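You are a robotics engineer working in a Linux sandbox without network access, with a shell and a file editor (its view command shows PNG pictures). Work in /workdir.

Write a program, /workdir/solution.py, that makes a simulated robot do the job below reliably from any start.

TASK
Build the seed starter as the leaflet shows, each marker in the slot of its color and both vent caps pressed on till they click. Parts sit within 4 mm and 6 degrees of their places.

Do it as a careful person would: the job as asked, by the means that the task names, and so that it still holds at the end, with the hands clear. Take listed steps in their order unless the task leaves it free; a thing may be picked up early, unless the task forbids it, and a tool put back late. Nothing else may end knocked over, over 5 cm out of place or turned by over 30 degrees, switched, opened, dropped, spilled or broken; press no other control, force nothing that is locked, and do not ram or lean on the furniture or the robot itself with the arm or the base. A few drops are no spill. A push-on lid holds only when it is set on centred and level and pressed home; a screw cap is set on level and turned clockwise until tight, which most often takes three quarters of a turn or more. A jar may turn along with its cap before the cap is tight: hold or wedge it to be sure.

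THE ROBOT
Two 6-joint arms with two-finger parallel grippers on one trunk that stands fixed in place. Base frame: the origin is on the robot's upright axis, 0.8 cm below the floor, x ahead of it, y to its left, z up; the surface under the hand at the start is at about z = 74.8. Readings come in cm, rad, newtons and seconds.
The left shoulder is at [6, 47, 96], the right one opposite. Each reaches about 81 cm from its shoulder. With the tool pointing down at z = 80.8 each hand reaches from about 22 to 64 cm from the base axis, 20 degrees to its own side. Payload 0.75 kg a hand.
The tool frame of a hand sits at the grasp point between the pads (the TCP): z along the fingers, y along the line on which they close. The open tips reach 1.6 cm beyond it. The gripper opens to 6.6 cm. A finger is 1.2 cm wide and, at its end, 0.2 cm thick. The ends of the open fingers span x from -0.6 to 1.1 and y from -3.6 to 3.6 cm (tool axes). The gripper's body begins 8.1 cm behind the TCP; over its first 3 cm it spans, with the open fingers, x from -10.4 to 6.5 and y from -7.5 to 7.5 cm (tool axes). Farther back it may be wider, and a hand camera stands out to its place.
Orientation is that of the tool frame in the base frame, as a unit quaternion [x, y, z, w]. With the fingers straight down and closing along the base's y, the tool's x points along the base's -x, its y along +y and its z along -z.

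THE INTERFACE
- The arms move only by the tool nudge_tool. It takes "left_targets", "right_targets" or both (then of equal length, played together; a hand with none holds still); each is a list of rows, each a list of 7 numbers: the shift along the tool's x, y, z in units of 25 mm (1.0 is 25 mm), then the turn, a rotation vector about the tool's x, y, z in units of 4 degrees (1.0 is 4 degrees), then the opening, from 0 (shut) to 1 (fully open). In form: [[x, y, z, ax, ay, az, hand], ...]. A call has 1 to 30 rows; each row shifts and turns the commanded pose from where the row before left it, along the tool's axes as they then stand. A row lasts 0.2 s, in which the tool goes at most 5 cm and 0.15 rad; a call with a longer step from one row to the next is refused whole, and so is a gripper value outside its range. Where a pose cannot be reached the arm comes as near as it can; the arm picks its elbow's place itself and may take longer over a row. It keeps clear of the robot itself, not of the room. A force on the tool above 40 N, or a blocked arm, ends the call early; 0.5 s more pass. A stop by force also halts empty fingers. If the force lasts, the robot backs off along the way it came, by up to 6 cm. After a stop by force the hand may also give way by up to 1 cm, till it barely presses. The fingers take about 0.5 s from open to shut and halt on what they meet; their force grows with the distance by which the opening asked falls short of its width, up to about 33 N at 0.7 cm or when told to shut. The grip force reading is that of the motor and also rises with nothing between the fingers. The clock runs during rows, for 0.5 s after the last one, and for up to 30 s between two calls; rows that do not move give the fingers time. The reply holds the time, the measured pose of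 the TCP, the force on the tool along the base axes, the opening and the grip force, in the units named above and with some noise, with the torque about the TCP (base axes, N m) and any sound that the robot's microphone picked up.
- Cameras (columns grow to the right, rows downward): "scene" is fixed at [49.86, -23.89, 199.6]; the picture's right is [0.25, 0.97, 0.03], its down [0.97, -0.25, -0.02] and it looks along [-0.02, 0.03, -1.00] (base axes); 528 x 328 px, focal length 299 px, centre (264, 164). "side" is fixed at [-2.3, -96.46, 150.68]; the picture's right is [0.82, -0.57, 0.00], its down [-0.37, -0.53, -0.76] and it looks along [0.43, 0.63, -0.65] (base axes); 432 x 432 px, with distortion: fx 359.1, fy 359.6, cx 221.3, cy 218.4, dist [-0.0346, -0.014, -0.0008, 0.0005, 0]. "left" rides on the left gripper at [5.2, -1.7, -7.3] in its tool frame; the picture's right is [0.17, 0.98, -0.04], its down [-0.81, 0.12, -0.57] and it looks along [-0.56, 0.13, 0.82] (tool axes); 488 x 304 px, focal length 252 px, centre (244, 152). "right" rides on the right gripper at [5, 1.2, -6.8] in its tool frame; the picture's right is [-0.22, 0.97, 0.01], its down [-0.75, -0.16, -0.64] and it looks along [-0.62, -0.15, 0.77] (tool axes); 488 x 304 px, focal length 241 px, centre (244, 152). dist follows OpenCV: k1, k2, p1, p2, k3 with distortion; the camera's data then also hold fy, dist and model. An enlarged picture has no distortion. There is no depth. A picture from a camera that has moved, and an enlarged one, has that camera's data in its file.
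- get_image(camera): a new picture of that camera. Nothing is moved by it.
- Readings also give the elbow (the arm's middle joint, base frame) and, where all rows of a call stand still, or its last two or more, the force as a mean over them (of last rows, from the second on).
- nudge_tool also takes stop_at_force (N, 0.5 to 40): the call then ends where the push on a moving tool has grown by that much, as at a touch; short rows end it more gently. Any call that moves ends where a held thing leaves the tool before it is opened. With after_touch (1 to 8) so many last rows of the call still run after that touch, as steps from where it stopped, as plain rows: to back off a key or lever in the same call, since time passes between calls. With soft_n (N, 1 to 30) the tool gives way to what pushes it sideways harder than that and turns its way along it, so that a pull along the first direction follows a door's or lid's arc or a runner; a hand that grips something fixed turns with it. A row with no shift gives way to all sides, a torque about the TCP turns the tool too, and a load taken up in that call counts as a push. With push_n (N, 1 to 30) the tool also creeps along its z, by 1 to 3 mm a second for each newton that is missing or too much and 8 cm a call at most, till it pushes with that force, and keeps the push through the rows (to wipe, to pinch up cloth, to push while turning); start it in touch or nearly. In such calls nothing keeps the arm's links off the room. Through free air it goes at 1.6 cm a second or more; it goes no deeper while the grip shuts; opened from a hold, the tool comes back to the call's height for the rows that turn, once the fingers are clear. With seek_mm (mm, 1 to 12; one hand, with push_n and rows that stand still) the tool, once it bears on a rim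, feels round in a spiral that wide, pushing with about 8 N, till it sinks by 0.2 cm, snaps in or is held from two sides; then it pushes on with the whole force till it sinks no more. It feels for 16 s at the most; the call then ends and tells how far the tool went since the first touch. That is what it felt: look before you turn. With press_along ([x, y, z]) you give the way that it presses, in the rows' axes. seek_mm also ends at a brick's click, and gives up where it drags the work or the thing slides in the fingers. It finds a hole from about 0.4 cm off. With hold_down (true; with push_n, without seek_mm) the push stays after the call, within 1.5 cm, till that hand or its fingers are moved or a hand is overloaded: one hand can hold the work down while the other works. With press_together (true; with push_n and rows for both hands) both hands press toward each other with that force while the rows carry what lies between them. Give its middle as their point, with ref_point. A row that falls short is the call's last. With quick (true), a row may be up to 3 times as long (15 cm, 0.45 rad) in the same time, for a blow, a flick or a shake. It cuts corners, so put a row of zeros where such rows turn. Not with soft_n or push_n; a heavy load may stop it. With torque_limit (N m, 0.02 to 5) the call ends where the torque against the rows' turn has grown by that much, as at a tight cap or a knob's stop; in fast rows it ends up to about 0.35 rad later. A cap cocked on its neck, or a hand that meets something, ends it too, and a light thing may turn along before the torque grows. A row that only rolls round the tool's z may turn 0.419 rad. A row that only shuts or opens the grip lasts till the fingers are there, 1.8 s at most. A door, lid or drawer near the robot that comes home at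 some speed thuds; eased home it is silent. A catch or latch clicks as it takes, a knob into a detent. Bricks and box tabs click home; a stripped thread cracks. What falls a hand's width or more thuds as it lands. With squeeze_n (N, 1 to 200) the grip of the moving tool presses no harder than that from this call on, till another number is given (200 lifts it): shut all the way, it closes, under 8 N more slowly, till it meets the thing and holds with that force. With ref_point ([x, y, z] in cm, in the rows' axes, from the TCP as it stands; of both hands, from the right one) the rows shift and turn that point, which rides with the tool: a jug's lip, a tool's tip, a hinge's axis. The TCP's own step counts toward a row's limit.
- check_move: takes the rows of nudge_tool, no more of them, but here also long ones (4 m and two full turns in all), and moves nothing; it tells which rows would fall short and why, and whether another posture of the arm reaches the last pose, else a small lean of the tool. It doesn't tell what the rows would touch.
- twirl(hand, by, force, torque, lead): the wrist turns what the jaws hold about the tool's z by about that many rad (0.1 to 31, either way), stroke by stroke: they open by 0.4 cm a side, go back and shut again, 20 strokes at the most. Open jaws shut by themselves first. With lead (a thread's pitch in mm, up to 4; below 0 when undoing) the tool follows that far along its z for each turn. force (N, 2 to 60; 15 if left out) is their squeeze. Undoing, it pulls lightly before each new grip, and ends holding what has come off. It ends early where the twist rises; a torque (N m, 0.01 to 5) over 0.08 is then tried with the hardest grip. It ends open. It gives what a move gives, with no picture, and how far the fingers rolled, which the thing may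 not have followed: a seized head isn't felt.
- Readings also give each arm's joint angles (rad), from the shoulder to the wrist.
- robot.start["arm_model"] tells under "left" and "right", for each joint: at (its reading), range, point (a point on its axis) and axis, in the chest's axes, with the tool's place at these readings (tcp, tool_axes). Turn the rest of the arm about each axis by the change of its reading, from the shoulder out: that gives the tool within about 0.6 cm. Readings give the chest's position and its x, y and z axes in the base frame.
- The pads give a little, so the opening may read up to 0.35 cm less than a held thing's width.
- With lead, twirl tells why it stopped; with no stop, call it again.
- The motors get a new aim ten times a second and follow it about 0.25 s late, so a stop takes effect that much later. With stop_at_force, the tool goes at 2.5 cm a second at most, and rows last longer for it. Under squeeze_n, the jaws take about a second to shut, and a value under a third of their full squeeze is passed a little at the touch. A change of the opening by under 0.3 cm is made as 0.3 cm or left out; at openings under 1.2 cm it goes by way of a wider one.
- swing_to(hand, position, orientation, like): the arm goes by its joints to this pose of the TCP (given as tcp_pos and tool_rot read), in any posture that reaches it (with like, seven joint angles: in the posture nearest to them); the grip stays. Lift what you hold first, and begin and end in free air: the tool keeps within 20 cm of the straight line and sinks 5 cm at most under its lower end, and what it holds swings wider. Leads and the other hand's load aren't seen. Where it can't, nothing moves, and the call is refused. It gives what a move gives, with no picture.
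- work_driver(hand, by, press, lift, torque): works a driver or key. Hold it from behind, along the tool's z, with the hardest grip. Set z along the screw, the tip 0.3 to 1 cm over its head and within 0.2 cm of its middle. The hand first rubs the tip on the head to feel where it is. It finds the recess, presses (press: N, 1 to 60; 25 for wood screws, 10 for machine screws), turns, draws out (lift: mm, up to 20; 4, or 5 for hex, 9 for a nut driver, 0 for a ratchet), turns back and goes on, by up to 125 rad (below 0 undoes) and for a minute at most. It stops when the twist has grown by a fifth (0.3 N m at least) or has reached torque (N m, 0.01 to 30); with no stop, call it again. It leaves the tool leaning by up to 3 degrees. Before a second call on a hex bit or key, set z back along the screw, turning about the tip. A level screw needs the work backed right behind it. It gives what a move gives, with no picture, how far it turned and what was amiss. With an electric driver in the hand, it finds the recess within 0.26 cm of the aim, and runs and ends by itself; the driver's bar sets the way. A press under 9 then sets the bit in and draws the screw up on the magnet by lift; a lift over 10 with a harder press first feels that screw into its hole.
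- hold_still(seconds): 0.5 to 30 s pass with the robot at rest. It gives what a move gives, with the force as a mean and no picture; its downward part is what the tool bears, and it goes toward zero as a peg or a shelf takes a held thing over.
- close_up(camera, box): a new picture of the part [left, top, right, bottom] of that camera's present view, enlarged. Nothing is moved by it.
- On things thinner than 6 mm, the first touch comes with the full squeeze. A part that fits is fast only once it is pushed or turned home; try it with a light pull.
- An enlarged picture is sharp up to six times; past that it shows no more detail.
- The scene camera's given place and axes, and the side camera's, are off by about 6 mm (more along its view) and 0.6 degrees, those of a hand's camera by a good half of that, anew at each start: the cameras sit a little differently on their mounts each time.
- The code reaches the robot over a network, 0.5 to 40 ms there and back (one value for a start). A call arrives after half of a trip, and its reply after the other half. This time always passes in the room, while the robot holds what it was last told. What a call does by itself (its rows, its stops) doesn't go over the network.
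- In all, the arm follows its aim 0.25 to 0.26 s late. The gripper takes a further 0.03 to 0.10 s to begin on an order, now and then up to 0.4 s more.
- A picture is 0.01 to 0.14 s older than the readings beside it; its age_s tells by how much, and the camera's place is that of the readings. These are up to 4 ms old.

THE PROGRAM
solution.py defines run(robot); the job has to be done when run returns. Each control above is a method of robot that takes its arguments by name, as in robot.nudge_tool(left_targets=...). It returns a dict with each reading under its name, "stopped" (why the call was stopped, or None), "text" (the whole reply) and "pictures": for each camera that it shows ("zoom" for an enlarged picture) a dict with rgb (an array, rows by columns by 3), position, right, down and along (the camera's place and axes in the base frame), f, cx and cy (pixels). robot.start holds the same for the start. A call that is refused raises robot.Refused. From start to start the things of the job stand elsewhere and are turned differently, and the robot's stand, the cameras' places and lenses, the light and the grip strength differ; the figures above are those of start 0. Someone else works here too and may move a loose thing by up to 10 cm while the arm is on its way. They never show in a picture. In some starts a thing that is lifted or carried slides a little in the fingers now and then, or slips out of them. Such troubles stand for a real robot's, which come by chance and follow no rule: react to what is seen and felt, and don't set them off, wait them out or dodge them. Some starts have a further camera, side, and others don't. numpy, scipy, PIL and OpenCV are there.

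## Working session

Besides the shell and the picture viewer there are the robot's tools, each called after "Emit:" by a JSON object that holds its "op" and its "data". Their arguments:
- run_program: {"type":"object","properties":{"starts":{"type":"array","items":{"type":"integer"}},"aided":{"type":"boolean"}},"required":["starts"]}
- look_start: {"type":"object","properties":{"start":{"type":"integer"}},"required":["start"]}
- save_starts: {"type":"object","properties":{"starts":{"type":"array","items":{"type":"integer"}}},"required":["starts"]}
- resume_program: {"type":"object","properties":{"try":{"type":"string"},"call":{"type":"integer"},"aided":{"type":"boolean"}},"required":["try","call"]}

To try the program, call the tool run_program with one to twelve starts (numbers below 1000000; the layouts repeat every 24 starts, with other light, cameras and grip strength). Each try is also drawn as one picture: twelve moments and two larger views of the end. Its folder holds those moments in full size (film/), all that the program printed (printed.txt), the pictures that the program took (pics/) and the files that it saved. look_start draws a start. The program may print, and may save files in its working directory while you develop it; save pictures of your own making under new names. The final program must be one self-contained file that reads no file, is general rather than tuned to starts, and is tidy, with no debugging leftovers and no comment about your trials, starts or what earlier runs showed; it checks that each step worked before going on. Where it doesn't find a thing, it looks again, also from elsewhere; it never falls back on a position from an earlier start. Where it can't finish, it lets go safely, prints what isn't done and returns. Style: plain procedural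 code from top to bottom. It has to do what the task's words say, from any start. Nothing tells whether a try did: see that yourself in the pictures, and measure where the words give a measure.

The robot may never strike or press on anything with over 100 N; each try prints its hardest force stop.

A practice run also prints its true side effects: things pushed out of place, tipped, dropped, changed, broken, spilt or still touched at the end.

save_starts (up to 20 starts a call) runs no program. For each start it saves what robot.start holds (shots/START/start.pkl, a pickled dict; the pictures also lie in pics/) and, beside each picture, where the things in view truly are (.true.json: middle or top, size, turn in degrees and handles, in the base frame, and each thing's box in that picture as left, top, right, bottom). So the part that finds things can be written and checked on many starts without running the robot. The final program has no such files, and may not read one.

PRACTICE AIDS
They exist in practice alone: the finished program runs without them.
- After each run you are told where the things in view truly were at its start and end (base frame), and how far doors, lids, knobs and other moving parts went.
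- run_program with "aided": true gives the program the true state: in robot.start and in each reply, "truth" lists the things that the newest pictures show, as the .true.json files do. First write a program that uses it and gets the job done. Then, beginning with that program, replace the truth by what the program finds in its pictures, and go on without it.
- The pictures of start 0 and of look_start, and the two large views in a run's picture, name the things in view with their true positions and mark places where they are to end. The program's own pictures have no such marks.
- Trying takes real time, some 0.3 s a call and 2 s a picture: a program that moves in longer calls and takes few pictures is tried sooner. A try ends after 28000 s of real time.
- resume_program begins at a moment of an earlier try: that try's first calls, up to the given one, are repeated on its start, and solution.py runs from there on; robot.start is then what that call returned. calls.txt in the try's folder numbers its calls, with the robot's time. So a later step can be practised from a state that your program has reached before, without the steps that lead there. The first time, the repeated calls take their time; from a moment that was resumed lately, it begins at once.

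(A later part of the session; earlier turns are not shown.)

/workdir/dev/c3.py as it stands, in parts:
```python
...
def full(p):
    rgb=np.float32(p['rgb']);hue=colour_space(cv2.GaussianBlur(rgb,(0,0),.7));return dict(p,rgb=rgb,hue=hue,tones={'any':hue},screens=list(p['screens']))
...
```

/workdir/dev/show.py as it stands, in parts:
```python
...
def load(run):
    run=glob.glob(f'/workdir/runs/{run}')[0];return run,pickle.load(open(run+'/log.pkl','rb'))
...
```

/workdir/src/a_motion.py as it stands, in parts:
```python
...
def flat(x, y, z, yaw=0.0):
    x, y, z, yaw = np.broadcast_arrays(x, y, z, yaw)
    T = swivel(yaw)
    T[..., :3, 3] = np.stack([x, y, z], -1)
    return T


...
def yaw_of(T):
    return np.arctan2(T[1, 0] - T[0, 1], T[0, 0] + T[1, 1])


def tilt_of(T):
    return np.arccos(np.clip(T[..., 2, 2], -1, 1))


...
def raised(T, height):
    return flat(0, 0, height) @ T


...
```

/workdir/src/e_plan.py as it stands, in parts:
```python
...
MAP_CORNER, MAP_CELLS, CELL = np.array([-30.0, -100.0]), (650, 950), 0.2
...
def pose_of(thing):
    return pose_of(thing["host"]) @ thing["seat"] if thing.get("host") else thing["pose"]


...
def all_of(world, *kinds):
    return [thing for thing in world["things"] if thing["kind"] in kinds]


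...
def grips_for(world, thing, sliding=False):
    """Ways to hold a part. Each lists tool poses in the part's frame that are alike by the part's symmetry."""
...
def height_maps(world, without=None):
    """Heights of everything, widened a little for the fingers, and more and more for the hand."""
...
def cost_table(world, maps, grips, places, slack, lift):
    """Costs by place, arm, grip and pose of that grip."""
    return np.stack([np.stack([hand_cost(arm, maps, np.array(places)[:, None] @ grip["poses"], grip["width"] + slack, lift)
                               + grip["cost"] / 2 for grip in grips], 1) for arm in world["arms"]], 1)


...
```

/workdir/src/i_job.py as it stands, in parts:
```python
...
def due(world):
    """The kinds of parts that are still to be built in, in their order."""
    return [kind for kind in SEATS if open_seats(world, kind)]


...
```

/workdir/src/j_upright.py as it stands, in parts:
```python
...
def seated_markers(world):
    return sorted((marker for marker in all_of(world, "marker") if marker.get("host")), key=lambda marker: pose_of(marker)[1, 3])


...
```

```bash
cd /workdir && sed -n 1,260p src/e_plan.py; cat src/f_travel.py
```

```text
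# ---------------------------------------------------------------- planning grips and paths

# For each kind of part, in the leaflet's order: what takes it, where, at what height, and how deep it goes in.
SEATS = {
    "leg": ("reservoir", SOCKETS, 0.3, 1.5), "deck": ("reservoir", [(0, 0)], 4.35, 1.2),
    "pot": ("deck", HOLES, -3.87, 4.37), "marker": ("deck", SLOTS, 0.5, 1.18),
    "dome": ("deck", [(0, 0)], 0.5, 0.6), "cap": ("dome", RINGS, 7.25, 0.8),
}
APPROACH = {kind: (MARKER_HEIGHT if kind == "dome" else seat[3]) + 2 for kind, seat in SEATS.items()}
# A pot is held so far down that it has to be let go a little above its seat.
DROP = {"pot": 1.0}
PINCH = np.array([0.3, 0.0, 0.9])
HOVER = pose(-4.5 * UP)
KNUCKLES = np.array([(0, 2.3, -9), (0, -2.3, -9)])
RELAY_COST = 2.0
MAP_CORNER, MAP_CELLS, CELL = np.array([-30.0, -100.0]), (650, 950), 0.2
HAND_BODY = np.array([(x, y, -7.9) for x in (-1.9, 0, 1.9) for y in np.linspace(-7.5, 7.5, 9)]
                     + [(x, y, z) for x, z in ((-11, -13), (-10.5, -9.6), (-8.5, -9.6), (-6.5, -9.6), (-4, -9.6)) for y in (-2.3, 0, 2.3)]
                     + [(x, y, z) for x in (4, 6.2) for y in (-2.5, 0, 2.5) for z in (-6.8, -9)]
                     + [(x, y, z) for x in (-2.6, 0, 2.6) for y in (-5, -2.5, 0, 2.5, 5) for z in (-5.5,)]
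                     + [(x, y, z) for x in (-3, 3) for y in (-3, 3) for z in (-14, -20)])


# Where the pads pinch a part to lift it or to slide it, the turn of the hand, the width between the pads, a drawback.
CROSSWISE, BY_THE_TIPS = np.pi / 2, 1.5
HOLDS = {
    "leg": [((0, 0, 3.25), 0, 1.4, 0), ((0, 0, 3.65), 0, 1.4, BY_THE_TIPS), ((0, 0, 4.6), 0, 0.84, 5)],
    "pot": [((0, 0, 4.6), 0, 4.9, 0), ((0, 0, 5.4), 0, 5.0, 0.7), ((0, 0, 5.75), 0, 5.0, BY_THE_TIPS)],
    "cap": [((0, 0, 1.0), 0, 3.1, 0), ((0, 0, 0.95), 0, 3.1, BY_THE_TIPS)],
    "marker": [((0, 0, 4.6), 0, 0.3, 0)],
    "deck": [((0, 0, 1.55), 0, 0.8, 0), ((0, 0, 1.55), CROSSWISE, 5.0, 0.6)],
    "dome": [((0, 0, 8.3), 0, 1.5, 0), ((0, 0, 8.3), CROSSWISE, 4.3, 0.5)],
}
# A marker that lies flat is taken by the edges of its head, with the very ends of the fingers.
BY_THE_EDGES = ((0, 0, 4.6), CROSSWISE, 3.0, 0)
TOW_HOLDS = {
    "reservoir": [((x, 9.1, 1.9), 0, 0.6, abs(x) / 25) for x in (-9, -4.5, 0, 4.5, 9)]
    + [((12.6, y, 1.9), CROSSWISE, 0.6, abs(y) / 25) for y in (-6.5, 0, 6.5)],
    "deck": HOLDS["deck"] + [((x, y, 1.55), yaw, width, 0.3) for x, y in SLOTS[:3] for yaw, width in ((0, 1.0), (CROSSWISE, 1.9))],
    "dome": HOLDS["dome"] + [((*RINGS[0], 8.2), yaw, 2.2, 0.6) for yaw in np.arange(0, 6.2, 0.52)],
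}


def pose_of(thing):
    return pose_of(thing["host"]) @ thing["seat"] if thing.get("host") else thing["pose"]


def put(thing, T):
    """Note where a thing is; whatever it is built into goes with it."""
    if thing.get("host"):
        put(thing["host"], T @ inv(thing["seat"]))
    else:
        thing["pose"] = T


def all_of(world, *kinds):
    return [thing for thing in world["things"] if thing["kind"] in kinds]


def loose(world, *kinds):
    return [thing for thing in all_of(world, *kinds) if not thing.get("host")]


def host_for(world, kind):
    return all_of(world, SEATS[kind][0])[0]


def seat_poses(world, kind):
    _, places, height, _ = SEATS[kind]
    return [sized(world, flat(x, y, height)) for x, y in places]


def open_seats(world, kind):
    filled = [thing["number"] for thing in all_of(world, kind) if thing.get("host")]
    return [number for number in range(len(SEATS[kind][1])) if number not in filled and not (kind == "cap" and world["capped"])]


def is_lying(thing):
    return tilt_of(pose_of(thing)) > 0.8


def suits(thing, number):
    return thing["kind"] != "marker" or thing["colour"] == COLOURS[number]


def symmetries(kind):
    return swivel(np.arange(24) * np.pi / 12 if kind in ("leg", "pot", "cap") else np.array([0, np.pi]))


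def grips_for(world, thing, sliding=False):
    """Ways to hold a part. Each lists tool poses in the part's frame that are alike by the part's symmetry."""
    kind, lying = thing["kind"], is_lying(thing)
    leans = np.arange(-5, 11 if sliding else 7) if kind in LARGE else np.arange(-7, 14) if lying else np.r_[-6:7, 7:9.1:0.5]
    leans = np.r_[-21:-8, leans, 14:22] if tilt_of(thing["pose"]) > 1.75 else leans
    best_view = {"leg": 0.3, "marker": 0.2, "cap": 0.2}.get(kind, 0.1)
    holds = [BY_THE_EDGES] if lying and kind == "marker" else (TOW_HOLDS if sliding else HOLDS)[kind]
    grips = []
    for (point, yaw, width, drawback), lean in itertools.product(holds, leans / 8):
        grip = hand_pose(np.multiply(point, world["scale"]), yaw, lean) @ pose(-PINCH - 0.4 * (drawback >= BY_THE_TIPS) * UP)
        if holds == [BY_THE_EDGES]:
            grip[1, 3] += np.sign(lean) * (0.03 - (np.sign(lean) * carry(grip, finger_points(0))[:, 1]).max())
        blind = kind in ("leg", "marker") and lean < 0
        wobbly = kind == "dome" and world["capped"] and yaw != CROSSWISE
        slant = (2.5 if sliding or lying or kind in AMOUNTS else 6) * (lean - best_view) ** 2
        grips.append({"poses": symmetries(kind) @ grip, "width": width * world["scale"], "cost": drawback + blind + 2 * wobbly + min(slant, 5)})
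    return grips


def map_cells(points):
    return ((points[..., :2] - MAP_CORNER) / CELL).round().astype(np.int32).clip(0, np.array(MAP_CELLS, np.int32) - 1)


def map_value(grid, points):
    cells = map_cells(points)
    return grid[cells[..., 0], cells[..., 1]]


def paint(grid, corners, value):
    return cv2.fillConvexPoly(grid, cv2.convexHull(map_cells(corners)[:, ::-1].copy()), float(value))


def widened(grid, reach):
    return cv2.dilate(grid, cv2.getStructuringElement(cv2.MORPH_ELLIPSE, (2 * round(reach / CELL) + 1,) * 2))


def lumps_of(world, thing):
    return [carry(pose_of(thing), lump * world["scale"]) for lump in LUMPS[thing["kind"]]]


def footprint(world):
    return np.vstack([lump for thing in world["things"] for lump in lumps_of(world, thing)])


def map_room(world, leaflet):
    """Heights of what is fixed. The hands stay near the robot and the part of the table on which things have stood."""
    corners = np.vstack([world["corners"], footprint(world)])
    trunk = block(20, 59, [83.5], x=-5)
    room = paint(np.full(MAP_CELLS, world["table"], np.float32), trunk, 83.5)
    if leaflet is not None:
        a, b, c, _ = cv2.boxPoints(cv2.minAreaRect(np.float32(leaflet[:, :2])))
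        back = max([unit(b - a), unit(a - b), unit(c - b), unit(b - c)], key=lambda way: way[0])
        depth = (np.moveaxis(np.indices(MAP_CELLS), 0, -1) * CELL + MAP_CORNER) @ back - (leaflet[:, :2] @ back).min()
        sheet = paint(np.zeros(MAP_CELLS, np.uint8), np.vstack([leaflet[:, :2], leaflet[:, :2] + 25 * back]), 1)
        room += np.float32(sheet * np.clip(1.2 * depth, 0, 25))
    open_air = paint(np.ones(MAP_CELLS, np.uint8), np.vstack([corners, trunk]), 0)
    room[cv2.distanceTransform(open_air, cv2.DIST_L2, 3) * CELL > 10] = 130
    world["room"] = room


def height_maps(world, without=None):
    """Heights of everything, widened a little for the fingers, and more and more for the hand."""
    heights = np.zeros(MAP_CELLS, np.float32)
    lumps = [lump for thing in world["things"] if thing is not without for lump in lumps_of(world, thing)]
    for lump in sorted(lumps, key=lambda lump: lump[:, 2].max()):
        paint(heights, lump, lump[:, 2].max())
    return [widened(np.maximum(heights, world["room"]), reach) for reach in (0.2, 0.7, 1.4)]


def headroom(heights, poses, points):
    points = carry_all(poses, points)
    return (points[..., 2] - map_value(heights, points)).min(-1)


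def finger_points(opening):
    shares = np.array([0, 0.12, 0.25, 0.4, 0.6, 0.8, 1])[:, None, None]
    return np.vstack([((1 - shares) * part["corners"][:4] + shares * part["corners"][4:]).reshape(-1, 3) for part in finger_shape(opening)])


def trunk_room(poses):
    """How far the hand is above the margin that the robot keeps around its trunk."""
    knuckles = carry_all(poses, KNUCKLES)
    return np.where(knuckles[..., 0] < 22.6, knuckles[..., 2] - 92, np.inf).min(-1)


def shortfall(arm, poses):
    """How far an arm stays from tool poses that it cannot take."""
    return apart(poses, tool_at(arm, np.clip(angles_for(arm, poses, LOWEST[2]), LOWEST, HIGHEST))) + np.clip(-trunk_room(poses), 0, None)


def strain(arm, poses):
    """How awkward tool poses are for an arm; endless where it cannot take them."""
    q = angles_for(arm, poses)
    room = np.minimum(q - LOWEST, HIGHEST - q)
    cost = 6 * (np.clip(0.35 - room, 0, None) ** 2).sum(-1) + 0.05 * q[..., 3] ** 2 + 0.02 * q[..., 5] ** 2 + 1.5 * burden(q)[..., 3] ** 2
    return np.where((room.min(-1) < 0) | (trunk_room(poses) < 0), np.inf, cost)


def failed_near(arm, poses, radius):
    """Whether something went wrong before at about these tool poses."""
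    return np.any([apart(T, poses) < radius for T in arm["failures"][-6:]], axis=0)


def hand_cost(arm, maps, poses, opening, lift):
    """Cost of working at these tool poses with the jaws so far open, and of lifting from them."""
    cost = np.maximum.reduce([strain(arm, poses), strain(arm, poses @ HOVER), strain(arm, raised(poses, lift))])
    cost += 8 * poses[..., 2, 1] ** 2
    able = np.isfinite(cost)
    if able.any():
        fingers, body = finger_points(min(opening, FULL_OPENING)), np.vstack([HAND_BODY, carry(HOVER, HAND_BODY)])
        clear = (headroom(maps[0], poses[able], fingers) > 0.05) & (headroom(maps[2], poses[able], body) > 0.5)
        tight = (headroom(maps[1], poses[able], fingers) < 0.05) * 0.5 + (headroom(maps[2], poses[able], fingers) < 0.05) * 0.15
        cost[able] += np.where(clear, tight, np.inf) + 0.6 * failed_near(arm, poses[able], 4)
    return cost


def cost_table(world, maps, grips, places, slack, lift):
    """Costs by place, arm, grip and pose of that grip."""
    return np.stack([np.stack([hand_cost(arm, maps, np.array(places)[:, None] @ grip["poses"], grip["width"] + slack, lift)
                               + grip["cost"] / 2 for grip in grips], 1) for arm in world["arms"]], 1)


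def best_transfer(world, thing, grips, start, end, place):
    """The cheapest arm and grip for taking a thing to a place, given the cost tables of both ends."""
    total = start.min(-1) + end.min(-1)
    a, g = np.unravel_index(total.argmin(), total.shape)
    return {"cost": total[a, g], "thing": thing, "arm": world["arms"][a], "grip": grips[g]["poses"][start[a, g].argmin()],
            "width": grips[g]["width"], "place": place}


def free_spots(world, thing, maps):
    """Poses in which a thing can rest on the table with room around it: standing, and lying if it lies now."""
    kind, spots = thing["kind"], []
    vacant = (maps[2] < world["table"] + 0.2) & (world["top"] > 0)
    for rest in RESTS[kind] if is_lying(thing) else [np.eye(4)]:
        half = abs(carry(rest, LUMPS[kind][0])).max(0) * world["scale"] + 0.8 * (kind not in LARGE)
        x, y, yaw = np.meshgrid(np.arange(20, 70, 2.5), np.arange(-70, 60, 2.5), np.arange(0, 6.2, 0.52) if np.ptp(half[:2]) > 0.5 else 0)
        feet = flat(x.ravel(), y.ravel(), world["table"], yaw.ravel())
        under = carry_all(feet, np.array([(u, v, 0) for u in np.linspace(-1, 1, 13) for v in np.linspace(-1, 1, 9)]) * half)
        spots += list(feet[map_value(vacant, under).all(-1)] @ sized(world, rest))
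    return np.reshape(spots, (-1, 4, 4))


def plan_relay(world, thing, place, coming=()):
    """Plan to set a small thing on a free spot from which some arm can take it to the place, past the things to come."""
    maps, grips = height_maps(world, thing), grips_for(world, thing)
    later = height_maps(dict(world, things=[*world["things"], *coming]), thing)
    spots = free_spots(world, thing, later)
    if not len(spots):
        return None
    way = size((spots - pose_of(thing))[:, :2, 3]) + size((spots - place)[:, :2, 3])
    nearest = np.argsort(way + 25 * tilt_of(spots))[:400]
    start = cost_table(world, maps, grips, [pose_of(thing)], 1.8, 3)[0]
    end = cost_table(world, maps, grips, [place], 0.8, APPROACH[thing["kind"]])[0].min(-1)
    between = cost_table(world, later, grips, spots[nearest], 1.8, 3)
    total = 0.6 * (start.min(-1) + between.min(-1)).min((1, 2)) + (end + between.min(-1)).min((1, 2)) + way[nearest] / 60
    plan = best_transfer(world, thing, grips, start, between[total.argmin()], spots[nearest[total.argmin()]])
    return dict(plan, cost=total.min()) if np.isfinite(total.min()) else None


def plan_slide(world, thing, cost_at):
    """Plan to slide a large part to where cost_at is low, and name the small things in the way. None if it had better stay."""
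    half = np.vstack(LUMPS[thing["kind"]]).max(0)[:2] * world["scale"]
    x, y, yaw = np.meshgrid(np.r_[-16:5, -0.5, 0.5] * 1.5, np.r_[-12:13, -0.5, 0.5] * 1.5, np.r_[-7:8, -0.5, 0.5] * 0.2)
    moves = np.c_[x.ravel(), y.ravel(), yaw.ravel()]
    ways = np.r_[thing["pose"][:2, 3], yaw_of(thing["pose"])] + np.linspace(0, 1, 9)[:, None] * moves[:, None]
    ways = flat(ways[..., 0], ways[..., 1], world["table"], ways[..., 2])
    jutting = sum(~map_value(world["top"], carry_all(ways[:, -1], block(*half - inset, [0]))).all(-1) for inset in (1.5, 2.5, 3.5, 4.2))
    able = ~moves.any(1) | (jutting < 4)
    ways, cost = ways[able], (size(moves * [1, 1, 15]) / 25 + moves.any(1) * 2 + jutting)[able]
    others, backward, blocks = [other for other in loose(world, *LUMPS) if other is not thing], inv(ways), []
# ---------------------------------------------------------------- getting about


def hand_points(world, arm):
    """The outer points of a hand and of what it holds, in the tool's frame."""
    points = [HAND_BODY, finger_points(jaw_width(arm)), finger_points(max(jaw_width(arm), arm["opening"]))]
    if arm["load"]:
        points += [carry(arm["hold"], lump * world["scale"] * [share, share, 1])
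                   for lump in LUMPS[arm["load"]["kind"]] for share in (1, 0.75, 0.5, 0.25)]
    return np.vstack(points)


def cross_over(world, arm, goal):
    """Rise, swing across above everything and come down at the goal, keeping a load low and over the table."""
    heights, points = height_maps(world)[2], hand_points(world, arm)
    arc = tool_at(arm, np.linspace(arm["q"], angles_for(arm, goal, LOWEST[2]), 50))
    inward = (arm["shoulder"] - arc[:, :3, 3]) * [1, 1, 0] * np.sin(np.linspace(0, np.pi, len(arc)))[:, None]
    ways = []
    for tuck in (0, 0.07, 0.15, 0.25, 0.35, -0.1, -0.25, -0.5):
        way = arc.copy()
        way[:, :3, 3] += tuck * inward
        spare = np.minimum(headroom(heights, way, points), trunk_room(way))
        floor = min((way[:, 2, 3] - spare).max() + 2, world["table"] + 36)
        way[:, 2, 3] = np.maximum(way[:, 2, 3], floor)
        exposed = 1 - map_value(world["top"], way[:, :3, 3]).mean() if arm["load"] else 0
        ways.append((floor + 15 * abs(tuck) + 30 * exposed + 40 * np.isinf(strain(arm, way)).mean(), way))
    way = min(ways, key=lambda option: option[0])[1]
    stride = 3 if arm["load"] else 4.2
    return follow(arm, paced(arm, line(arc[0], way[0]), stride) + paced(arm, way, stride) + paced(arm, line(way[-1], goal), 2.5))


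def step_over(world, arm, goal):
    """Go straight to a goal that is about above or below the tool, else across."""
    tool = tool_at(arm)
    near = size((goal - tool)[:2, 3]) + 8 * size(turn_of(inv(tool) @ goal)) < 2.2
    return glide(arm, goal, stride=1.2) if near else cross_over(world, arm, goal)


def park(world, arm):
    """Fold an arm between the shoulders, where it hides nothing from the scene camera."""
    sign = np.sign(arm["shoulder"][1])
    for _ in range(2):
        if not arm["parked"]:
            arm["parked"] = cross_over(world, arm, hand_pose(arm["shoulder"] * [1, 1, 0] + [0, -25 * sign, 102], -sign * np.pi / 2))


def travel(world, arm, goal):
    for other in world["arms"]:
        if other is not arm:
            park(world, other)
    return cross_over(world, arm, goal)
```

```bash
cd /workdir && cat dev/pushes.py; ls runs | tail -50 | tr '\n' ' '; python3 dev/pushes.py 071_127 | head -30 | cut -c1-600; diff bak/src13/j_upright.py src/j_upright.py
```

```text
import sys;sys.path.insert(0,'/workdir/dev')
from show import *
NM=dict(red='tomato',yellow='squash',lime='basil',orange='carrot',pink='radish',blue='aster')
from collections import defaultdict
M=defaultdict(list);P=[];V=[]
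for r in sys.argv[1:]:
    run,L=load(r.replace('_','_start'))
    def tr(i,c):
        for k in (i-1,i-2,i-3):
            for x in L['log'][k].get('r',{}).get('truth') or []:
                if x['name']==NM[c]+' marker':return int(x['tilt'])
    face=None
    for l in open(run+'/trace.txt'):
        w=l.split()
        if len(w)<3:continue
        if w[1]=='STRAIGHT':c=w[2];face=None
        elif w[1]=='lean' and w[2]=='face':face=float(w[3])
        elif w[1]=='lean' and w[2]=='veil':
            s=np.array(w[4:],int);k=s.argmax()%5 if len(s) else -1;t=tr(int(w[0]),w[3])
            V.append('%s:%d'%(t,s.max()) + ('' if t is not None and (k in(0,4))==(t>4) else '!%s'%s))
        elif w[1]=='lean' and len(w)==3 and w[2][-1].isdigit():
            t=tr(int(w[0]),c);v=float(w[2]);M[t].append(abs(v))
            if face is not None:P.append((face,last,v*np.sign(last),t));face=None
            last=v
for t in M:print(t,len(M[t]),np.percentile(M[t],[0,10,50,90,100]).round(1))
print(' '.join('%.2f:%.0f>%.1f(%s)'%(f,abs(a),b,t) for f,a,b,t in sorted(P,key=lambda p:p[0])))
print(*V)
048_start110 048_start111 049_start112 049_start113 049_start114 049_start115 049_start116 049_start117 050_start112 051_start112 052_start112 052_start118 052_start119 052_start120 052_start121 052_start122 053_start118 054_start118 055_start118 056_start118 057_start118 058_start118 059_start118 060_start118 061_start112 062_start119 063_start119 064_start119 065_start119 066_start119 067_start119 068_start119 069_start119 070_start121 071_start123 071_start124 071_start125 071_start126 071_start127 071_start128 072_start121 073_start121 074_start121 075_start124 076_start124 077_start124 078_start124 079_start124 080_start124 081_start124 6 85 [2.2 5.2 5.3 5.5 5.8]
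1 16 [1.1 1.2 1.5 1.6 1.8]
2 32 [1.6 1.8 2.1 2.4 2.8]
3 16 [2.3 2.4 2.6 2.8 3.2]
0 8 [0.2 0.3 0.4 0.5 0.5]
None 33 [1.  1.4 5.2 5.6 5.7]
4 4 [3.4 3.5 3.6 3.8 3.9]
5 2 [4.8 4.8 4.8 4.9 4.9]
10 2 [5.1 5.1 5.2 5.2 5.2]
-0.18:5>-5.4(6) -0.17:5>-5.4(6) -0.15:5>-5.3(6) -0.14:5>-5.5(6) -0.14:2>5.4(6) -0.13:5>-5.4(6) -0.12:2>5.4(6) -0.10:5>-5.6(6) -0.10:6>-5.3(6) -0.09:5>-3.2(3) -0.09:5>-2.8(None) -0.08:6>-2.5(3) -0.08:5>-5.6(None) -0.08:6>-5.3(None) -0.07:5>-2.7(3) -0.05:2>3.4(4) -0.05:5>-5.6(None) -0.04:6>-5.5(6) -0.04:5>-2.2(6) -0.04:2>2.5(3) -0.03:1>5.3(6) -0.03:5>-2.4(3) -0.02:5>-2.5(2) -0.02:6>-5.3(6) -0.02:5>-2.8(3) -0.01:5>-2.3(2) -0.01:5>-2.2(2) -0.01:5>-2.1(2) -0.01:6>-2.3(2) -0.01:6>-2.2(None) -0.01:5>-1.9(2) -0.00:5>5.3(6) 0.01:5>-2.2(2) 0.01:5>-1.8(2) 0.01:5>-2.1(2) 0.01:5>-1.9(None) 0.01:5>-2.1(2) 0
6:93 6:98![97 98 57 33 28] 6:86 6:95 6:93 None:91![91 76 57 33 56] 6:100 6:96 6:86 6:90 3:94 None:91![91 41 54 61 42] 6:99 6:94 10:83 6:92 6:91 None:89![44 44 58 72 89] 6:98 6:97 6:90 6:93 6:97 None:93![93 79 54 61 52] 6:90 6:100 0:98 6:88 6:90 None:89![89 76 54 65 53] 2:95 2:99 0:97 2:90 2:100 None:86![45 47 62 68 86] 2:94 3:99 0:96 3:93 3:94 None:89![34 45 77 89 54]
3,4c3,5
< # A marker has play in its slot. Jolted, as by the click of a cap, it slumps by about 0.11 rad; set up gently, it stays at under half of that.
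< FLAT, UPRIGHT, SLUMPED = 0.015, 0.047, 0.08
---
> # A marker has play in its slot and, when jolted, slumps by about 0.11 rad. It stands steady when it is straight, and when it rests
> # against a wall at a moderate lean; in between, it teeters on an edge of its foot.
> STRAIGHT, RESTING, SLUMPED = 0.011, 0.033, 0.068
35,37c36,38
< def push_marker(world, arm, marker, target, side, stop):
<     """Push a marker slowly with the finger on this side, until that finger is so far short of the middle of the slot."""
<     for gap in (0.9, stop + 0.2, stop, stop):
---
> def push_marker(world, arm, marker, target, side):
>     """Push a marker slowly with the finger on this side, until that finger is over the middle of the slot."""
>     for gap in (0.9, 0.25, 0.02, 0.04):
39c40
<         if left > 0.035:
---
>         if left > 0.04:
41,42c42,44
<         seen = slot_and_lean(world, arm, marker)[0] if gap > 0.5 else None
<         target = target if seen is None else seen
---
>         if gap > 0.5:
>             seen, clear = slot_and_lean(world, arm, marker)[0], arm["aim"]
>             target = target if seen is None else seen
44c46
<     sway(arm, FINGERTIP, side * (0.9 - stop) * target[:3, 1])
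---
>     ease(arm, clear - arm["aim"], 3)
48,51c50
<     """Set a marker upright. Tells whether it had to be touched.
< 
<     It stands best flat against a wall of its slot, which it only reaches from full slump; so for some tries, one that leans a little is tipped first.
<     """
---
>     """Set a marker upright and, for so many tries, steady as well. Tells whether it had to be touched."""
56c55
<     for attempt in range(tries + 7):
---
>     for attempt in range(tries + 6):
58c57,58
<         if abs(lean) < (FLAT if attempt < tries else UPRIGHT):
---
>         teetering = attempt < tries and STRAIGHT < abs(lean) < RESTING
>         if abs(lean) < SLUMPED and not teetering:
60d59
<         tipping = attempt < tries and abs(lean) < SLUMPED
62c61
<         push_marker(world, arm, marker, target, *((-np.sign(lean), -0.28) if tipping else (np.sign(lean), 0.14)))
---
>         push_marker(world, arm, marker, target, np.sign(-lean if teetering else lean))
74c73
<     for tries in (8, 4, 0, 0):
---
>     for tries in (2, 0, 0, 0) if world["capped"] else (0,):
87c86
<             for lean in (-0.11, -0.04, 0, 0.04, 0.11):
---
>             for lean in (-0.11, -0.06, 0, 0.06, 0.11):
91c90
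<     return max(shares)[1] > UPRIGHT
---
>     return max(shares)[1] > SLUMPED
96c95
<     for attempt in range(7):
---
>     for attempt in range(9):
98c97
<         if not slumped or attempt == 6:
---
>         if not slumped or attempt == 8:
```

```bash
cd /workdir && cat src/b_shapes.py | head -150
```

```text
# ---------------------------------------------------------------- the parts, as convex pieces

# A tone is a colour to compare with, and how much lightness counts in that. For the tone "any", every edge counts.
TONES = {
    "pale": ((190, 215, 255), 0.0), "white": ((255, 255, 255), 1.0), "dark": ((0, 0, 0), 1.0),
    "bright": ((900, 850, 600), 1.0), "green": ((0, 110, 45), 0.0), "clay": ((200, 55, 25), 0.2),
    "red": ((200, 0, 5), 0.0), "yellow": ((225, 210, 0), 0.0), "lime": ((30, 190, 15), 0.0),
    "orange": ((250, 110, 0), 0.0), "pink": ((255, 180, 245), 1.0), "blue": ((20, 90, 240), 0.0),
}
COLOURS = ("red", "yellow", "lime", "orange", "pink", "blue")
SOCKETS = [(x, y) for x in (-10.78, 10.78) for y in (-3.6, 3.6)]
HOLES = [(x, y) for y in (3.6, -3.6) for x in (-6.8, 0.0, 6.8)]
SLOTS = [(x, y) for y in (7.18, -7.18) for x in (-6.8, 0.0, 6.8)]
MARKER_HEIGHT = 5.6
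RINGS = [(-7.5, 0.0), (7.5, 0.0)]
RACK_PITCH, RACK_FLOOR = 4.2, 0.8


def piece(corners, tone, rank=1, facing=None, through=0):
    """A piece hides edges of no higher rank (rank 0 hides none); with facing, only seen from that side.

    With through, the piece is one mouth of a hole and shows only inside the piece that many places on.
    """
    return {"corners": np.asarray(corners, float), "tone": tone, "rank": rank, "facing": facing, "through": through}


def moved(shape, T, scale=1.0):
    return [dict(part, corners=carry(T, part["corners"] * scale),
                 facing=None if part["facing"] is None else T[:3, :3] @ part["facing"]) for part in shape]


def shiny(shape):
    """Seen from near by, pale parts mirror their surroundings, so that only their outline tells."""
    return [dict(part, tone="any") if part["tone"] == "pale" else part for part in shape if part["tone"] != "white"]


def above(shape, level):
    return [dict(part, corners=np.maximum(part["corners"], [-np.inf, -np.inf, level])) for part in shape]


def lathe(*profile):
    angles = np.linspace(0, 2 * np.pi, 36, endpoint=False)
    return np.array([(r * np.cos(a), r * np.sin(a), z) for r, z in profile for a in angles])


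def block(half_x, half_y, heights, x=0.0, y=0.0, rounding=0.0):
    corners = []
    for sx, sy, z in itertools.product((1, -1), (1, -1), heights):
        for a in np.linspace(0, np.pi / 2, 4 if rounding else 1):
            corners.append((x + sx * (half_x - rounding + rounding * np.cos(a)), y + sy * (half_y - rounding + rounding * np.sin(a)), z))
        corners += [(x + sx * u, y + sy * half_y, z) for u in np.arange(1.2, half_x - 1.5, 2.4)]
        corners += [(x + sx * half_x, y + sy * v, z) for v in np.arange(1.2, half_y - 1.5, 2.4)]
    return np.array(corners)


def finger_shape(width, length=5.6):
    tip = np.array([(x, width / 2 + y, 1.6) for x in (-0.2, 0.82) for y in (0.045, 0.22)])
    taper = np.array([(x, y, -1) for x in (-0.4, 0.17) for y in (0.119, 0.53)])
    return [piece(np.vstack([tip, tip + length * taper]) * [1, side, 1], "dark") for side in (1, -1)]


def socket_shape():
    return [piece(lathe((1.15, 1.74)), "bright"), piece(lathe((0.76, 1.65)), "dark", 2)]


def hole_shape():
    return [piece(lathe((2.37, 0.0)), "any", 0, through=1), piece(lathe((2.37, 0.5)), "any", 0, through=-1)]


def slot_shape(colour):
    return [piece(block(2.21, 0.61, [0.5]), colour), piece(block(0.96, 0.5, [0.5, 1.68], rounding=0.08), colour),
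            piece(block(0.655, 0.2, [1.68]), "dark", 2)]


def ring_shape():
    return [piece(lathe((1.1, 7.25), (1.1, 8.05)), "green"),
            piece(lathe((0.84, 7.25)), "pale", 2, through=1), piece(lathe((0.84, 8.05)), "pale", 2, through=-1)]


def spread(shapes, places):
    return [part for shape, (x, y) in zip(shapes, places) for part in moved(shape, flat(x, y, 0))]


def reservoir_shape():
    outline = np.vstack([block(12.7, 9.2, [0], rounding=1.0), block(13.02, 9.53, [2.45], rounding=1.3), block(12.85, 9.36, [2.8], rounding=1.15)])
    walls = [piece(block(0.1, 9.0, [1.0, 2.85], x=side * 12.4), None, 3, (side, 0, 0)) for side in (1, -1)]
    walls += [piece(block(12.5, 0.1, [1.0, 2.85], y=side * 8.9), None, 3, (0, side, 0)) for side in (1, -1)]
    return [piece(outline, "green", 0), piece(block(9.2, 7.0, [0.32]), "white", 0)] + walls + spread([socket_shape()] * 4, SOCKETS)


def deck_shape():
    return ([piece(block(12.5, 9.0, [0, 1.1]), "dark", 0), piece(block(2.5, 0.4, [0.5, 2.6]), None, 3)]
            + spread([hole_shape()] * 6, HOLES) + spread(map(slot_shape, COLOURS), SLOTS))


def dome_shape(capped):
    handle = np.vstack([block(2.17, 0.75, [7.35, 9.3], rounding=0.3), block(1.97, 0.55, [7.25, 9.5], rounding=0.15)])
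    vent = moved(cap_shape(), flat(0, 0, 7.25)) if capped else ring_shape()
    return [piece(handle, "green"), piece(block(12.0, 8.5, [0, 7.05], rounding=0.6), "pale", 0)] + spread([vent] * 2, RINGS)


def leg_shape():
    return [piece(lathe((0.65, 0), (0.7, 0.05), (0.7, 3.95), (0.65, 4.0)), "pale"), piece(lathe((0.42, 3.7), (0.42, 4.6), (0.15, 5.2)), "pale")]


def pot_shape():
    return [piece(lathe((1.84, 0), (2.28, 4.85)), "clay"), piece(lathe((2.5, 4.85), (2.5, 6.2)), "clay"),
            piece(lathe((2.33, 5.65)), "dark", 2, UP, 1), piece(lathe((2.33, 6.2)), "dark", 2, UP, -1)]


def marker_shape(colour):
    return [piece(block(0.6, 0.15, [0, 3.6]), colour), piece(block(1.5, 0.15, [3.4, MARKER_HEIGHT]), colour)]


def cap_shape():
    return [piece(lathe((1.55, 0), (1.55, 1.17), (1.35, 1.37)), "pale"), piece(lathe((1.48, 1.3)), "white", 2)]


def shape_of(world, thing):
    makers = {"reservoir": reservoir_shape, "deck": deck_shape, "leg": leg_shape, "pot": pot_shape, "cap": cap_shape,
              "dome": lambda: dome_shape(world["capped"]), "marker": lambda: marker_shape(thing["colour"])}
    return moved(makers[thing["kind"]](), np.eye(4), world["scale"])


# The room that each part takes up, as convex lumps.
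LUMPS = {
    "reservoir": [block(12.7, 9.2, [0, 0.3])] + [block(0.3, 9.4, [0, 2.8], x=x) for x in (-12.7, 12.7)]
    + [block(12.9, 0.3, [0, 2.8], y=y) for y in (-9.2, 9.2)] + [lathe((1.15, 0), (1.15, 1.74)) + (x, y, 0) for x, y in SOCKETS],
    "deck": [block(12.5, 9.0, [0, 0.5]), block(2.5, 0.4, [0, 2.6])] + [block(0.96, 0.5, [0, 1.68], x, y) for x, y in SLOTS],
    "dome": [block(12.0, 8.5, [0, 7.25]), block(2.2, 0.75, [7.25, 9.5])],
    "rack": [block(12.8, 2.2, [0, 0.8])] + [block(1.3, 0.7, [0, 2.3], x * RACK_PITCH) for x in np.arange(-2.5, 3)],
    "leg": [lathe((0.7, 0), (0.7, 4.0), (0.2, 5.2))[::6]],
    "pot": [lathe((1.85, 0), (2.5, 4.8), (2.5, 6.2))[::3]],
    "marker": [np.vstack([block(0.6, 0.15, [0]), block(1.5, 0.15, [3.4, 5.6])])],
    "cap": [lathe((1.55, 0), (1.55, 1.37))[::4]],
}
# The ways in which a small part can rest on a level top, about its middle.
RESTS = {
    "leg": [np.eye(4), pose((-2.4, 0, 0.7), (0, np.pi / 2, 0))],
    "pot": [np.eye(4), pose((-3.3, 0, 1.83), (0, np.pi / 2 - 0.135, 0))],
    "marker": [pose((0, 2.8, 0.15), (np.pi / 2, 0, 0))],
    "cap": [np.eye(4)],
}


def sized(world, T):
    """A pose within a part, for the size that the parts have."""
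    return flat(*T[:3, 3] * (world["scale"] - 1)) @ T
```

```bash
cd /workdir && cat > dev/x6.py <<'E'
exec(open('/workdir/dev/pushes.py').read().split("for t in M")[0])
P=[p for p in P if abs(p[1])>4.2]
for lo,hi in zip(np.arange(-0.2,0.36,0.04),np.arange(-0.16,0.4,0.04)):
    b=np.array([p[2] for p in P if lo<=p[0]<hi])
    if len(b):print('%.2f n%d'%(lo,len(b)),np.histogram(b,[-9,-4,-2.4,-1.4,-.8,.8,1.4,2.4,4,9])[0])
E
ls -d runs/06[2-9]* runs/07[0-3]* | sed 's/runs.//; s/start//' | tr '\n' ' '; python3 dev/x6.py 071_123 071_124 071_125 071_126 071_127 071_128 070_121 072_121 073_121 066_119 067_119 068_119 069_119 2>&1 | tail -20
```

```text
062_119 063_119 064_119 065_119 066_119 067_119 068_119 069_119 070_121 071_123 071_124 071_125 071_126 071_127 071_128 072_121 073_121 Traceback (most recent call last):
  File "/workdir/dev/x6.py", line 1, in <module>
    exec(open('/workdir/dev/pushes.py').read().split("for t in M")[0])
    ~~~~^^^^^^^^^^^^^^^^^^^^^^^^^^^^^^^^^^^^^^^^^^^^^^^^^^^^^^^^^^^^^^
  File "<string>", line 7, in <module>
  File "/workdir/dev/show.py", line 4, in load
    run=glob.glob(f'/workdir/runs/{run}')[0];return run,pickle.load(open(run+'/log.pkl','rb'))
                                                                    ~~~~^^^^^^^^^^^^^^^^^^^^^
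FileNotFoundError: [Errno 2] No such file or directory: '/workdir/runs/068_start119/log.pkl'
```

```bash
cd /workdir && python3 dev/x6.py $(for d in runs/06[2-9]* runs/07[0-3]*; do [ -f $d/log.pkl ] && echo $d | sed 's/runs.//; s/start//'; done) 2>&1 | tail -20; df -h /workdir | tail -1
```

```text
-0.20 n12 [12  0  0  0  0  0  0  0  0]
-0.16 n32 [32  0  0  0  0  0  0  0  0]
-0.12 n78 [57 17  2  1  0  0  0  0  1]
-0.08 n92 [42 24 25  0  0  0  0  0  1]
-0.04 n122 [17 25 71  3  0  0  0  0  6]
0.00 n103 [ 5  8 65 17  1  0  0  1  6]
0.04 n101 [ 3  3 49 21  7  0  0  3 15]
0.08 n51 [ 0  1 14 18  5  0  0  5  8]
0.12 n33 [0 1 6 9 9 0 0 3 5]
0.16 n18 [ 0  0  3  1  1  0  0  3 10]
0.20 n7 [2 0 2 0 0 0 0 0 3]
0.24 n2 [1 0 0 1 0 0 0 0 0]
0.28 n2 [0 1 1 0 0 0 0 0 0]
0.32 n1 [0 0 0 0 1 0 0 0 0]
/dev/vda        252G   13G   70G  15% /
```

```bash
cd /workdir && ./mk && cat dev/show.py | head -12 && cat > dev/x7.py <<'E'
import sys;sys.path.insert(0,'/workdir/dev')
from show import *
for r in sys.argv[1:]:
    run,L=load(r.replace('_','_start'));w=pickle.loads(L['worlds'][-1][1]);w['room']=np.full(MAP_CELLS,w['table'],np.float32);w.setdefault('capped',False)
    if due(w):continue
    o=[]
    for m in seated_markers(w):
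        s=m['colour'][0]
        for inward,rise,ww in((0,.9,dict(w,things=[t for t in w['things'] if t['kind'] not in('dome','cap')])),(0,5.5,w),(7,5.5,w)):
            grips=grips_for(ww,m);place=pose_of(m['host'])@flat(0,-inward*np.sign(m['seat'][1,3]),rise)@m['seat']
            c=cost_table(ww,height_maps(ww,m),grips,[place],4,3)[0];a,g,k=np.unravel_index(c.argmin(),c.shape)
            s+=' %.0f/%.1f'%(c.min(),np.pi-tilt_of(grips[g]['poses'][0]))
        o.append(s)
    R=pose_of(all_of(w,'reservoir')[0]);print(r,R[:2,3].round(),round(yaw_of(R),1),'|'.join(o))
E
python3 dev/x7.py 071_12{3,4,5,6,7,8} 052_1{12,18,19,20,21,22} 049_11{3,4,5,6,7}; sed -n 260,379p src/e_plan.py
```

```text
"""show.py RUN fit... : draws the fits (prior green, result magenta, screens cyan); 'p12' is a plain picture"""
from dims import *
def load(run):
    run=glob.glob(f'/workdir/runs/{run}')[0];return run,pickle.load(open(run+'/log.pkl','rb'))
def picof(run,L,i,**k):
    while not L['log'][i-1].get('r',{}).get('pictures'):i+=1
    d=dict(list(L['log'][i-1]['r']['pictures'].values())[0])
    ids=[j+1 for j,c in enumerate(L['log']) if c.get('r',{}).get('pictures')]
    fs=sorted((f for f in glob.glob(run+'/pics/*.png') if not os.path.basename(f).startswith('000')),key=lambda f:int(os.path.basename(f).split('_')[0]))
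    d['rgb']=np.array(Image.open(fs[ids.index(i)-len(ids)]).convert('RGB'));return dict(make_picture(d),**k)
def picsof(run,L,f):return [picof(run,L,p['id'],place=p['place'],screens=p['screens']) for p in f['pics']]
def paintfit(p,shape,T0,T1,k=1):
071_123 [43.  0.] -1.9 l 0/0.1 0/0.1 0/0.2|b 0/0.2 0/0.2 0/0.2|y 0/0.4 0/0.4 0/0.2|p 0/0.2 0/0.2 0/0.2|r 1/0.6 1/0.6 0/0.1|o 0/0.1 0/0.1 0/0.1
071_124 [47.  5.] 1.0 o 0/0.2 0/0.4 0/0.2|p 1/0.6 1/0.6 1/0.4|r 0/0.2 0/0.2 0/0.2|b inf/0.7 2/0.9 0/0.2|y 0/0.1 0/0.1 1/0.2|l 0/0.1 0/0.1 0/0.2
071_125 [41.  1.] -2.7 o 0/0.1 0/0.1 0/0.1|p 0/0.1 0/0.1 0/0.2|b 0/0.4 0/0.4 0/0.4|r 0/0.1 0/0.2 0/0.1|y 0/0.1 0/0.1 0/0.2|l 0/0.1 0/0.1 0/0.5
071_126 [40. -1.] 1.1 o 0/0.2 0/0.1 0/0.2|p 0/0.2 0/0.2 1/0.4|r 0/0.2 0/0.2 0/0.2|b 1/0.5 0/0.5 0/0.2|y 0/0.2 0/0.2 0/0.4|l 0/0.1 0/0.1 0/0.1
071_127 [38.  3.] 1.6 r 0/0.2 0/0.2 0/0.1|o 0/0.5 0/0.2 0/0.1|y 0/0.1 0/0.1 0/0.1|p 0/0.2 0/0.2 0/0.1|l 0/0.1 0/0.1 0/0.1|b 0/0.1 0/0.1 0/0.1
071_128 [38. -0.] 1.2 o 0/0.2 0/0.2 0/0.2|r 0/0.2 0/0.2 0/0.2|p 0/0.2 0/0.2 0/0.1|y 0/0.2 0/0.2 0/0.1|b 0/0.4 0/0.5 0/0.1|l 0/0.2 0/0.1 0/0.1
052_112 [45. -5.] -1.9 l 0/0.1 0/0.1 0/0.1|b 0/0.1 0/0.1 0/0.1|y 0/0.2 0/0.2 1/0.5|p 0/0.1 0/0.1 1/0.5|r 1/0.5 1/0.6 0/0.4|o 0/0.2 0/0.1 0/0.4
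052_118 [42. -6.] -2.9 l 0/0.1 0/0.1 0/0.1|y 0/0.1 0/0.1 0/0.1|r 0/0.1 0/0.1 0/0.4|b 0/0.1 0/0.1 0/0.1|p 0/0.2 0/0.2 0/0.1|o 0/0.4 1/0.5 0/0.4
052_119 [45. -5.] -1.8 l 0/0.1 0/0.1 0/0.1|b 0/0.1 0/0.1 0/0.1|y 0/0.2 0/0.4 0/0.1|p 0/0.2 0/0.1 0/0.1|r 1/0.5 1/0.6 0/0.4|o 0/0.1 0/0.1 0/0.4
052_120 [38. -6.] 1.2 l 0/0.1 0/0.1 0/0.1|b 0/0.2 0/0.2 0/0.1|y 0/0.1 0/0.1 0/0.1|p 0/0.2 0/0.2 0/0.2|r 0/0.2 0/0.4 0/0.2|o 0/0.2 0/0.2 0/0.2
052_121 [44. -5.] 0.3 l 0/0.1 0/0.1 0/0.1|y 0/0.1 0/0.2 0/0.1|r 0/0.2 0/0.2 0/0.4|b 0/0.1 0/0.1 0/0.1|p 0/0.2 0/0.4 0/0.1|o 0/0.4 1/0.5 0/0.4
052_122 [43. -8.] 1.6 b 0/0.1 0/0.1 0/0.1|l 0/0.1 0/0.1 0/0.1|p 0/0.1 0/0.1 0/0.1|y 0/0.2 0/0.2 0/0.1|o 0/0.1 0/0.1 0/0.2|r 0/0.4 1/0.5 0/0.2
049_113 [40.  3.] 1.2 o 0/0.1 0/0.1 0/0.1|r 0/0.2 0/0.2 0/0.1|p 0/0.4 0/0.4 0/0.0|y 0/0.2 0/0.2 0/0.0|b 0/0.2 0/0.2 0/0.1|l 0/0.1 0/0.1 0/0.1
049_114 [44. -7.] 1.1 o 0/0.1 0/0.1 0/0.1|p 0/0.1 0/0.1 0/0.2|r 0/0.2 0/0.2 0/0.1|b 0/0.4 0/0.4 0/0.2|y 0/0.2 0/0.2 0/0.2|l 0/0.2 0/0.2 0/0.2
049_115 [ 44. -14.] 0.7 l 0/0.2 0/0.2 0/0.2|y 0/0.2 0/0.2 0/0.5|r 0/0.2 0/0.2 0/0.2|b 0/0.2 0/0.2 0/0.2|p 0/0.2 0/0.2 0/0.5|o 0/0.2 0/0.2 0/0.2
049_116 [40. -0.] 0.3 o 0/0.1 0/0.1 0/0.1|p 0/0.1 0/0.1 1/0.4|b 0/0.2 0/0.2 0/0.5|r 0/0.1 0/0.2 0/0.1|y 0/0.1 0/0.1 1/0.4|l 0/0.1 0/0.1 0/0.5
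049_117 [42. -2.] 1.5 l 0/0.1 0/0.1 0/0.1|b 0/0.1 0/0.1 0/0.1|y 0/0.4 0/0.4 0/0.1|p 0/0.1 0/0.1 0/0.2|r 0/0.4 1/0.4 0/0.1|o 0/0.2 0/0.2 0/0.1
    others, backward, blocks = [other for other in loose(world, *LUMPS) if other is not thing], inv(ways), []
    for other in others:
        beyond = abs(carry_all(backward, lumps_of(world, other)[0])[..., :2]) - half + 1
        gaps = size(beyond.clip(0)).min(-1) - 1
        blocks.append(gaps.min(1) < min(1.3 if other["kind"] in AMOUNTS else 0.8, gaps[0, 0] - 0.1))
        cost += np.where(blocks[-1], RELAY_COST if other["kind"] in AMOUNTS and can_take(world, other) else np.inf, 0)
    able = np.isfinite(cost)
    cost[able] += cost_at(ways[able, -1])
    grips = grips_for(world, thing, sliding=True)
    for index in np.argsort(cost)[:min(able.sum(), 100)]:
        if np.allclose(ways[index, 0], ways[index, -1]):
            break
        staying = [other for other, blocked in zip(others, blocks) if not blocked[index]]
        table = cost_table(world, height_maps(dict(world, things=staying)), grips, ways[index], 1.8, 1).max(0)
        a, g, k = np.unravel_index(table.argmin(), table.shape)
        if table.min() < 2.5:
            return {"thing": thing, "arm": world["arms"][a], "grip": grips[g]["poses"][k], "width": grips[g]["width"],
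                    "way": ways[index], "blocking": [other for other, blocked in zip(others, blocks) if blocked[index]]}
    return None


def can_take(world, thing, coming=()):
    maps = height_maps(dict(world, things=[*world["things"], *coming]), thing)
    return cost_table(world, maps, grips_for(world, thing), [pose_of(thing)], 1.8, 3).min() < (2.5 if coming else np.inf)


def seating_costs(world, kind, grips, places):
    """How awkward it would be to set a part at these places, by arm and grip, with nothing in the way."""
    costs = np.zeros(places.shape[:-2] + (2, len(grips)))
    for (a, arm), (g, grip) in itertools.product(enumerate(world["arms"]), enumerate(grips)):
        if kind in AMOUNTS:
            x, y, z = np.moveaxis(places[..., None, :3, 3], -1, 0)
            poses = flat(x, y, z, np.arctan2(y - arm["shoulder"][1], x - arm["shoulder"][0])) @ grip["poses"][0]
        else:
            poses = places[..., None, :, :] @ grip["poses"]
        costs[..., a, g] = np.maximum(strain(arm, poses), strain(arm, raised(poses, APPROACH[kind]))).min(-1) + grip["cost"] / 2
    return costs


def building_cost(world, sites):
    """How hard the rest of the job would be with the reservoir at each of these sites."""
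    total, frames = np.zeros(len(sites)), {"reservoir": sites}
    for kind, (host, *_) in SEATS.items():
        seats, things = frames[host][:, None] @ seat_poses(world, kind), [thing for thing in loose(world, kind) if not is_lying(thing)]
        frames[kind], costs = seats[:, 0], np.zeros((len(sites), len(things), seats.shape[1]))
        if not things:
            continue
        grips = grips_for(world, things[0])
        ends = seating_costs(world, kind, grips, flat(1, 0, 0) @ seats)
        for row, thing in enumerate(things):
            start = cost_table(world, height_maps(world, thing), grips, [thing["pose"]], 1.8, 3)[0].min(-1)
            nearest = np.argmin([size(arm["shoulder"] - thing["pose"][:3, 3]) for arm in world["arms"]])
            detour = 2 * (ends[:, :, nearest].min(2) + RELAY_COST) if kind in LARGE else 2 * ends.min((2, 3)) + RELAY_COST
            costs[:, row] = np.minimum((ends + start).min((2, 3)), np.inf if kind == "marker" else detour).clip(0, 40)
            costs[:, row, [not suits(thing, number) for number in range(seats.shape[1])]] = 99
        total += [table[linear_sum_assignment(table)].sum() for table in costs]
    return total


def clear_for(world, slide, site):
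    """Plan to move a small thing that is in the way of a slide, or that the finished build would put out of reach. Else the slide."""
    track = [dict(slide["thing"], pose=T) for T in slide["way"]] if slide else []
    for thing in loose(world, *AMOUNTS):
        build = {"kind": "dome" if thing["kind"] == "cap" else "deck", "pose": raised(site, 5.5 * world["scale"])}
        blocking = slide and any(thing is other for other in slide["blocking"])
        if blocking or not can_take(world, thing, [build]):
            relay = plan_relay(world, thing, raised(site, 8), track + [build])
            if relay:
                return relay
    return None if slide and slide["blocking"] else slide


def plan_site(world):
    """Plan the next move that brings the reservoir and the parts within good reach. None when they are."""
    reservoir = all_of(world, "reservoir")[0]
    slide = plan_slide(world, reservoir, lambda sites: building_cost(world, sites))
    return clear_for(world, slide, slide["way"][-1] if slide else reservoir["pose"])


def plan_transfers(world, thing):
    """The best plan for taking a thing straight to each of the open seats of its kind."""
    kind, maps, grips = thing["kind"], height_maps(world, thing), grips_for(world, thing)
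    numbers = open_seats(world, kind)
    places = [raised(pose_of(host_for(world, kind)) @ seat_poses(world, kind)[number], DROP.get(kind, 0)) for number in numbers]
    start = cost_table(world, maps, grips, [thing["pose"]], 1.8, 3)[0]
    ends = cost_table(world, maps, grips, places, 0.8, APPROACH[kind])
    return [dict(best_transfer(world, thing, grips, start, end, place), number=number) for number, end, place in zip(numbers, ends, places)]


def plan_detour(world, direct):
    """A first move that makes an awkward transfer easier, or None."""
    thing, place = direct["thing"], direct["place"]
    if thing["kind"] in LARGE and thing["pose"][2, 3] < world["table"] + 0.8:
        maps, grips = height_maps(world, thing), grips_for(world, thing)
        end = cost_table(world, maps, grips, [place], 0.8, APPROACH[thing["kind"]])[0].min(-1)
        slide = plan_slide(world, thing, lambda poses: (cost_table(world, maps, grips, poses, 1.8, 3).min(-1) + end).min((1, 2)).clip(0, 40))
        return slide and clear_for(world, slide, all_of(world, "reservoir")[0]["pose"])
    relay = (thing["kind"] != "marker" or is_lying(thing)) and plan_relay(world, thing, place)
    return relay if relay and relay["cost"] + RELAY_COST < direct["cost"] else None


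def plan_among(world, things):
    """Plan the next move toward building one of these parts in. The awkward ones go first, while there is most room."""
    plans = [plan_transfers(world, thing) for thing in things]
    costs = [[min(plan["cost"], 2 * RELAY_COST) if suits(plan["thing"], plan["number"]) else 99 for plan in row] for row in plans]
    matched = [plans[row][column] for row, column in zip(*linear_sum_assignment(costs)) if costs[row][column] < 99] if plans else []
    for plan in sorted(matched, key=lambda plan: (plan["cost"] < 1.5 * RELAY_COST and plan["arm"]["parked"], -plan["cost"])):
        detour = plan["cost"] > 1.5 * RELAY_COST and plan_detour(world, plan)
        if detour or np.isfinite(plan["cost"]):
            return detour or plan
    return None


def plan_next(world, kind):
    """Plan the next move for this kind of part. What has fallen or is left on the build comes first, unless it is hemmed in."""
    things = loose(world, kind)
    strays = [thing for thing in things if thing["pose"][2, 3] > world["table"] + 3.5 or thing.get("fallen")]
    return plan_among(world, strays) or (len(strays) < len(things) and plan_among(world, things))
```

```bash
cd /workdir && cat > dev/x8.py <<'E'
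import sys;sys.path.insert(0,'/workdir/dev')
from show import *
run,L=load('071_start124');w=pickle.loads(L['worlds'][-1][1]);w['room']=np.full(MAP_CELLS,w['table'],np.float32)
w=dict(w,things=[t for t in w['things'] if t['kind'] not in('dome','cap')]);m=[m for m in seated_markers(w) if m['colour']=='blue'][0];print(pose_of(m)[:3,3])
for rise in(1.5,.9,.4,0):
  for slack in(4,3,1):
    for lift in(3,1):
        grips=grips_for(w,m);place=raised(pose_of(m),rise);c=cost_table(w,height_maps(w,m),grips,[place],slack,lift)[0];a,g,k=np.unravel_index(c.argmin(),c.shape)
        print(rise,slack,lift,'%.1f/%.1f'%(c.min(),np.pi-tilt_of(grips[g]['poses'][0])),a,end=' | ')
  print()
E
python3 dev/x8.py; grep "PICK blue" runs/071_start124/trace.txt
```

```text
[56.247  7.618 80.001]
1.5 4 3 1.9/0.9 1 | 1.5 4 1 1.9/0.9 1 | 1.5 3 3 1.9/0.9 1 | 1.5 3 1 1.9/0.9 1 | 1.5 1 3 1.9/0.9 1 | 1.5 1 1 1.9/0.9 1 | 
0.9 4 3 inf/0.7 0 | 0.9 4 1 inf/0.7 0 | 0.9 3 3 inf/0.7 0 | 0.9 3 1 inf/0.7 0 | 0.9 1 3 inf/0.7 0 | 0.9 1 1 inf/0.7 0 | 
0.4 4 3 inf/0.7 0 | 0.4 4 1 inf/0.7 0 | 0.4 3 3 inf/0.7 0 | 0.4 3 1 inf/0.7 0 | 0.4 1 3 inf/0.7 0 | 0.4 1 1 inf/0.7 0 | 
0 4 3 inf/0.7 0 | 0 4 1 inf/0.7 0 | 0 3 3 inf/0.7 0 | 0 3 1 inf/0.7 0 | 0 1 3 inf/0.7 0 | 0 1 1 inf/0.7 0 | 
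478 PICK blue right [46. -27.] lean 0.88 w 0.30 to 5
```

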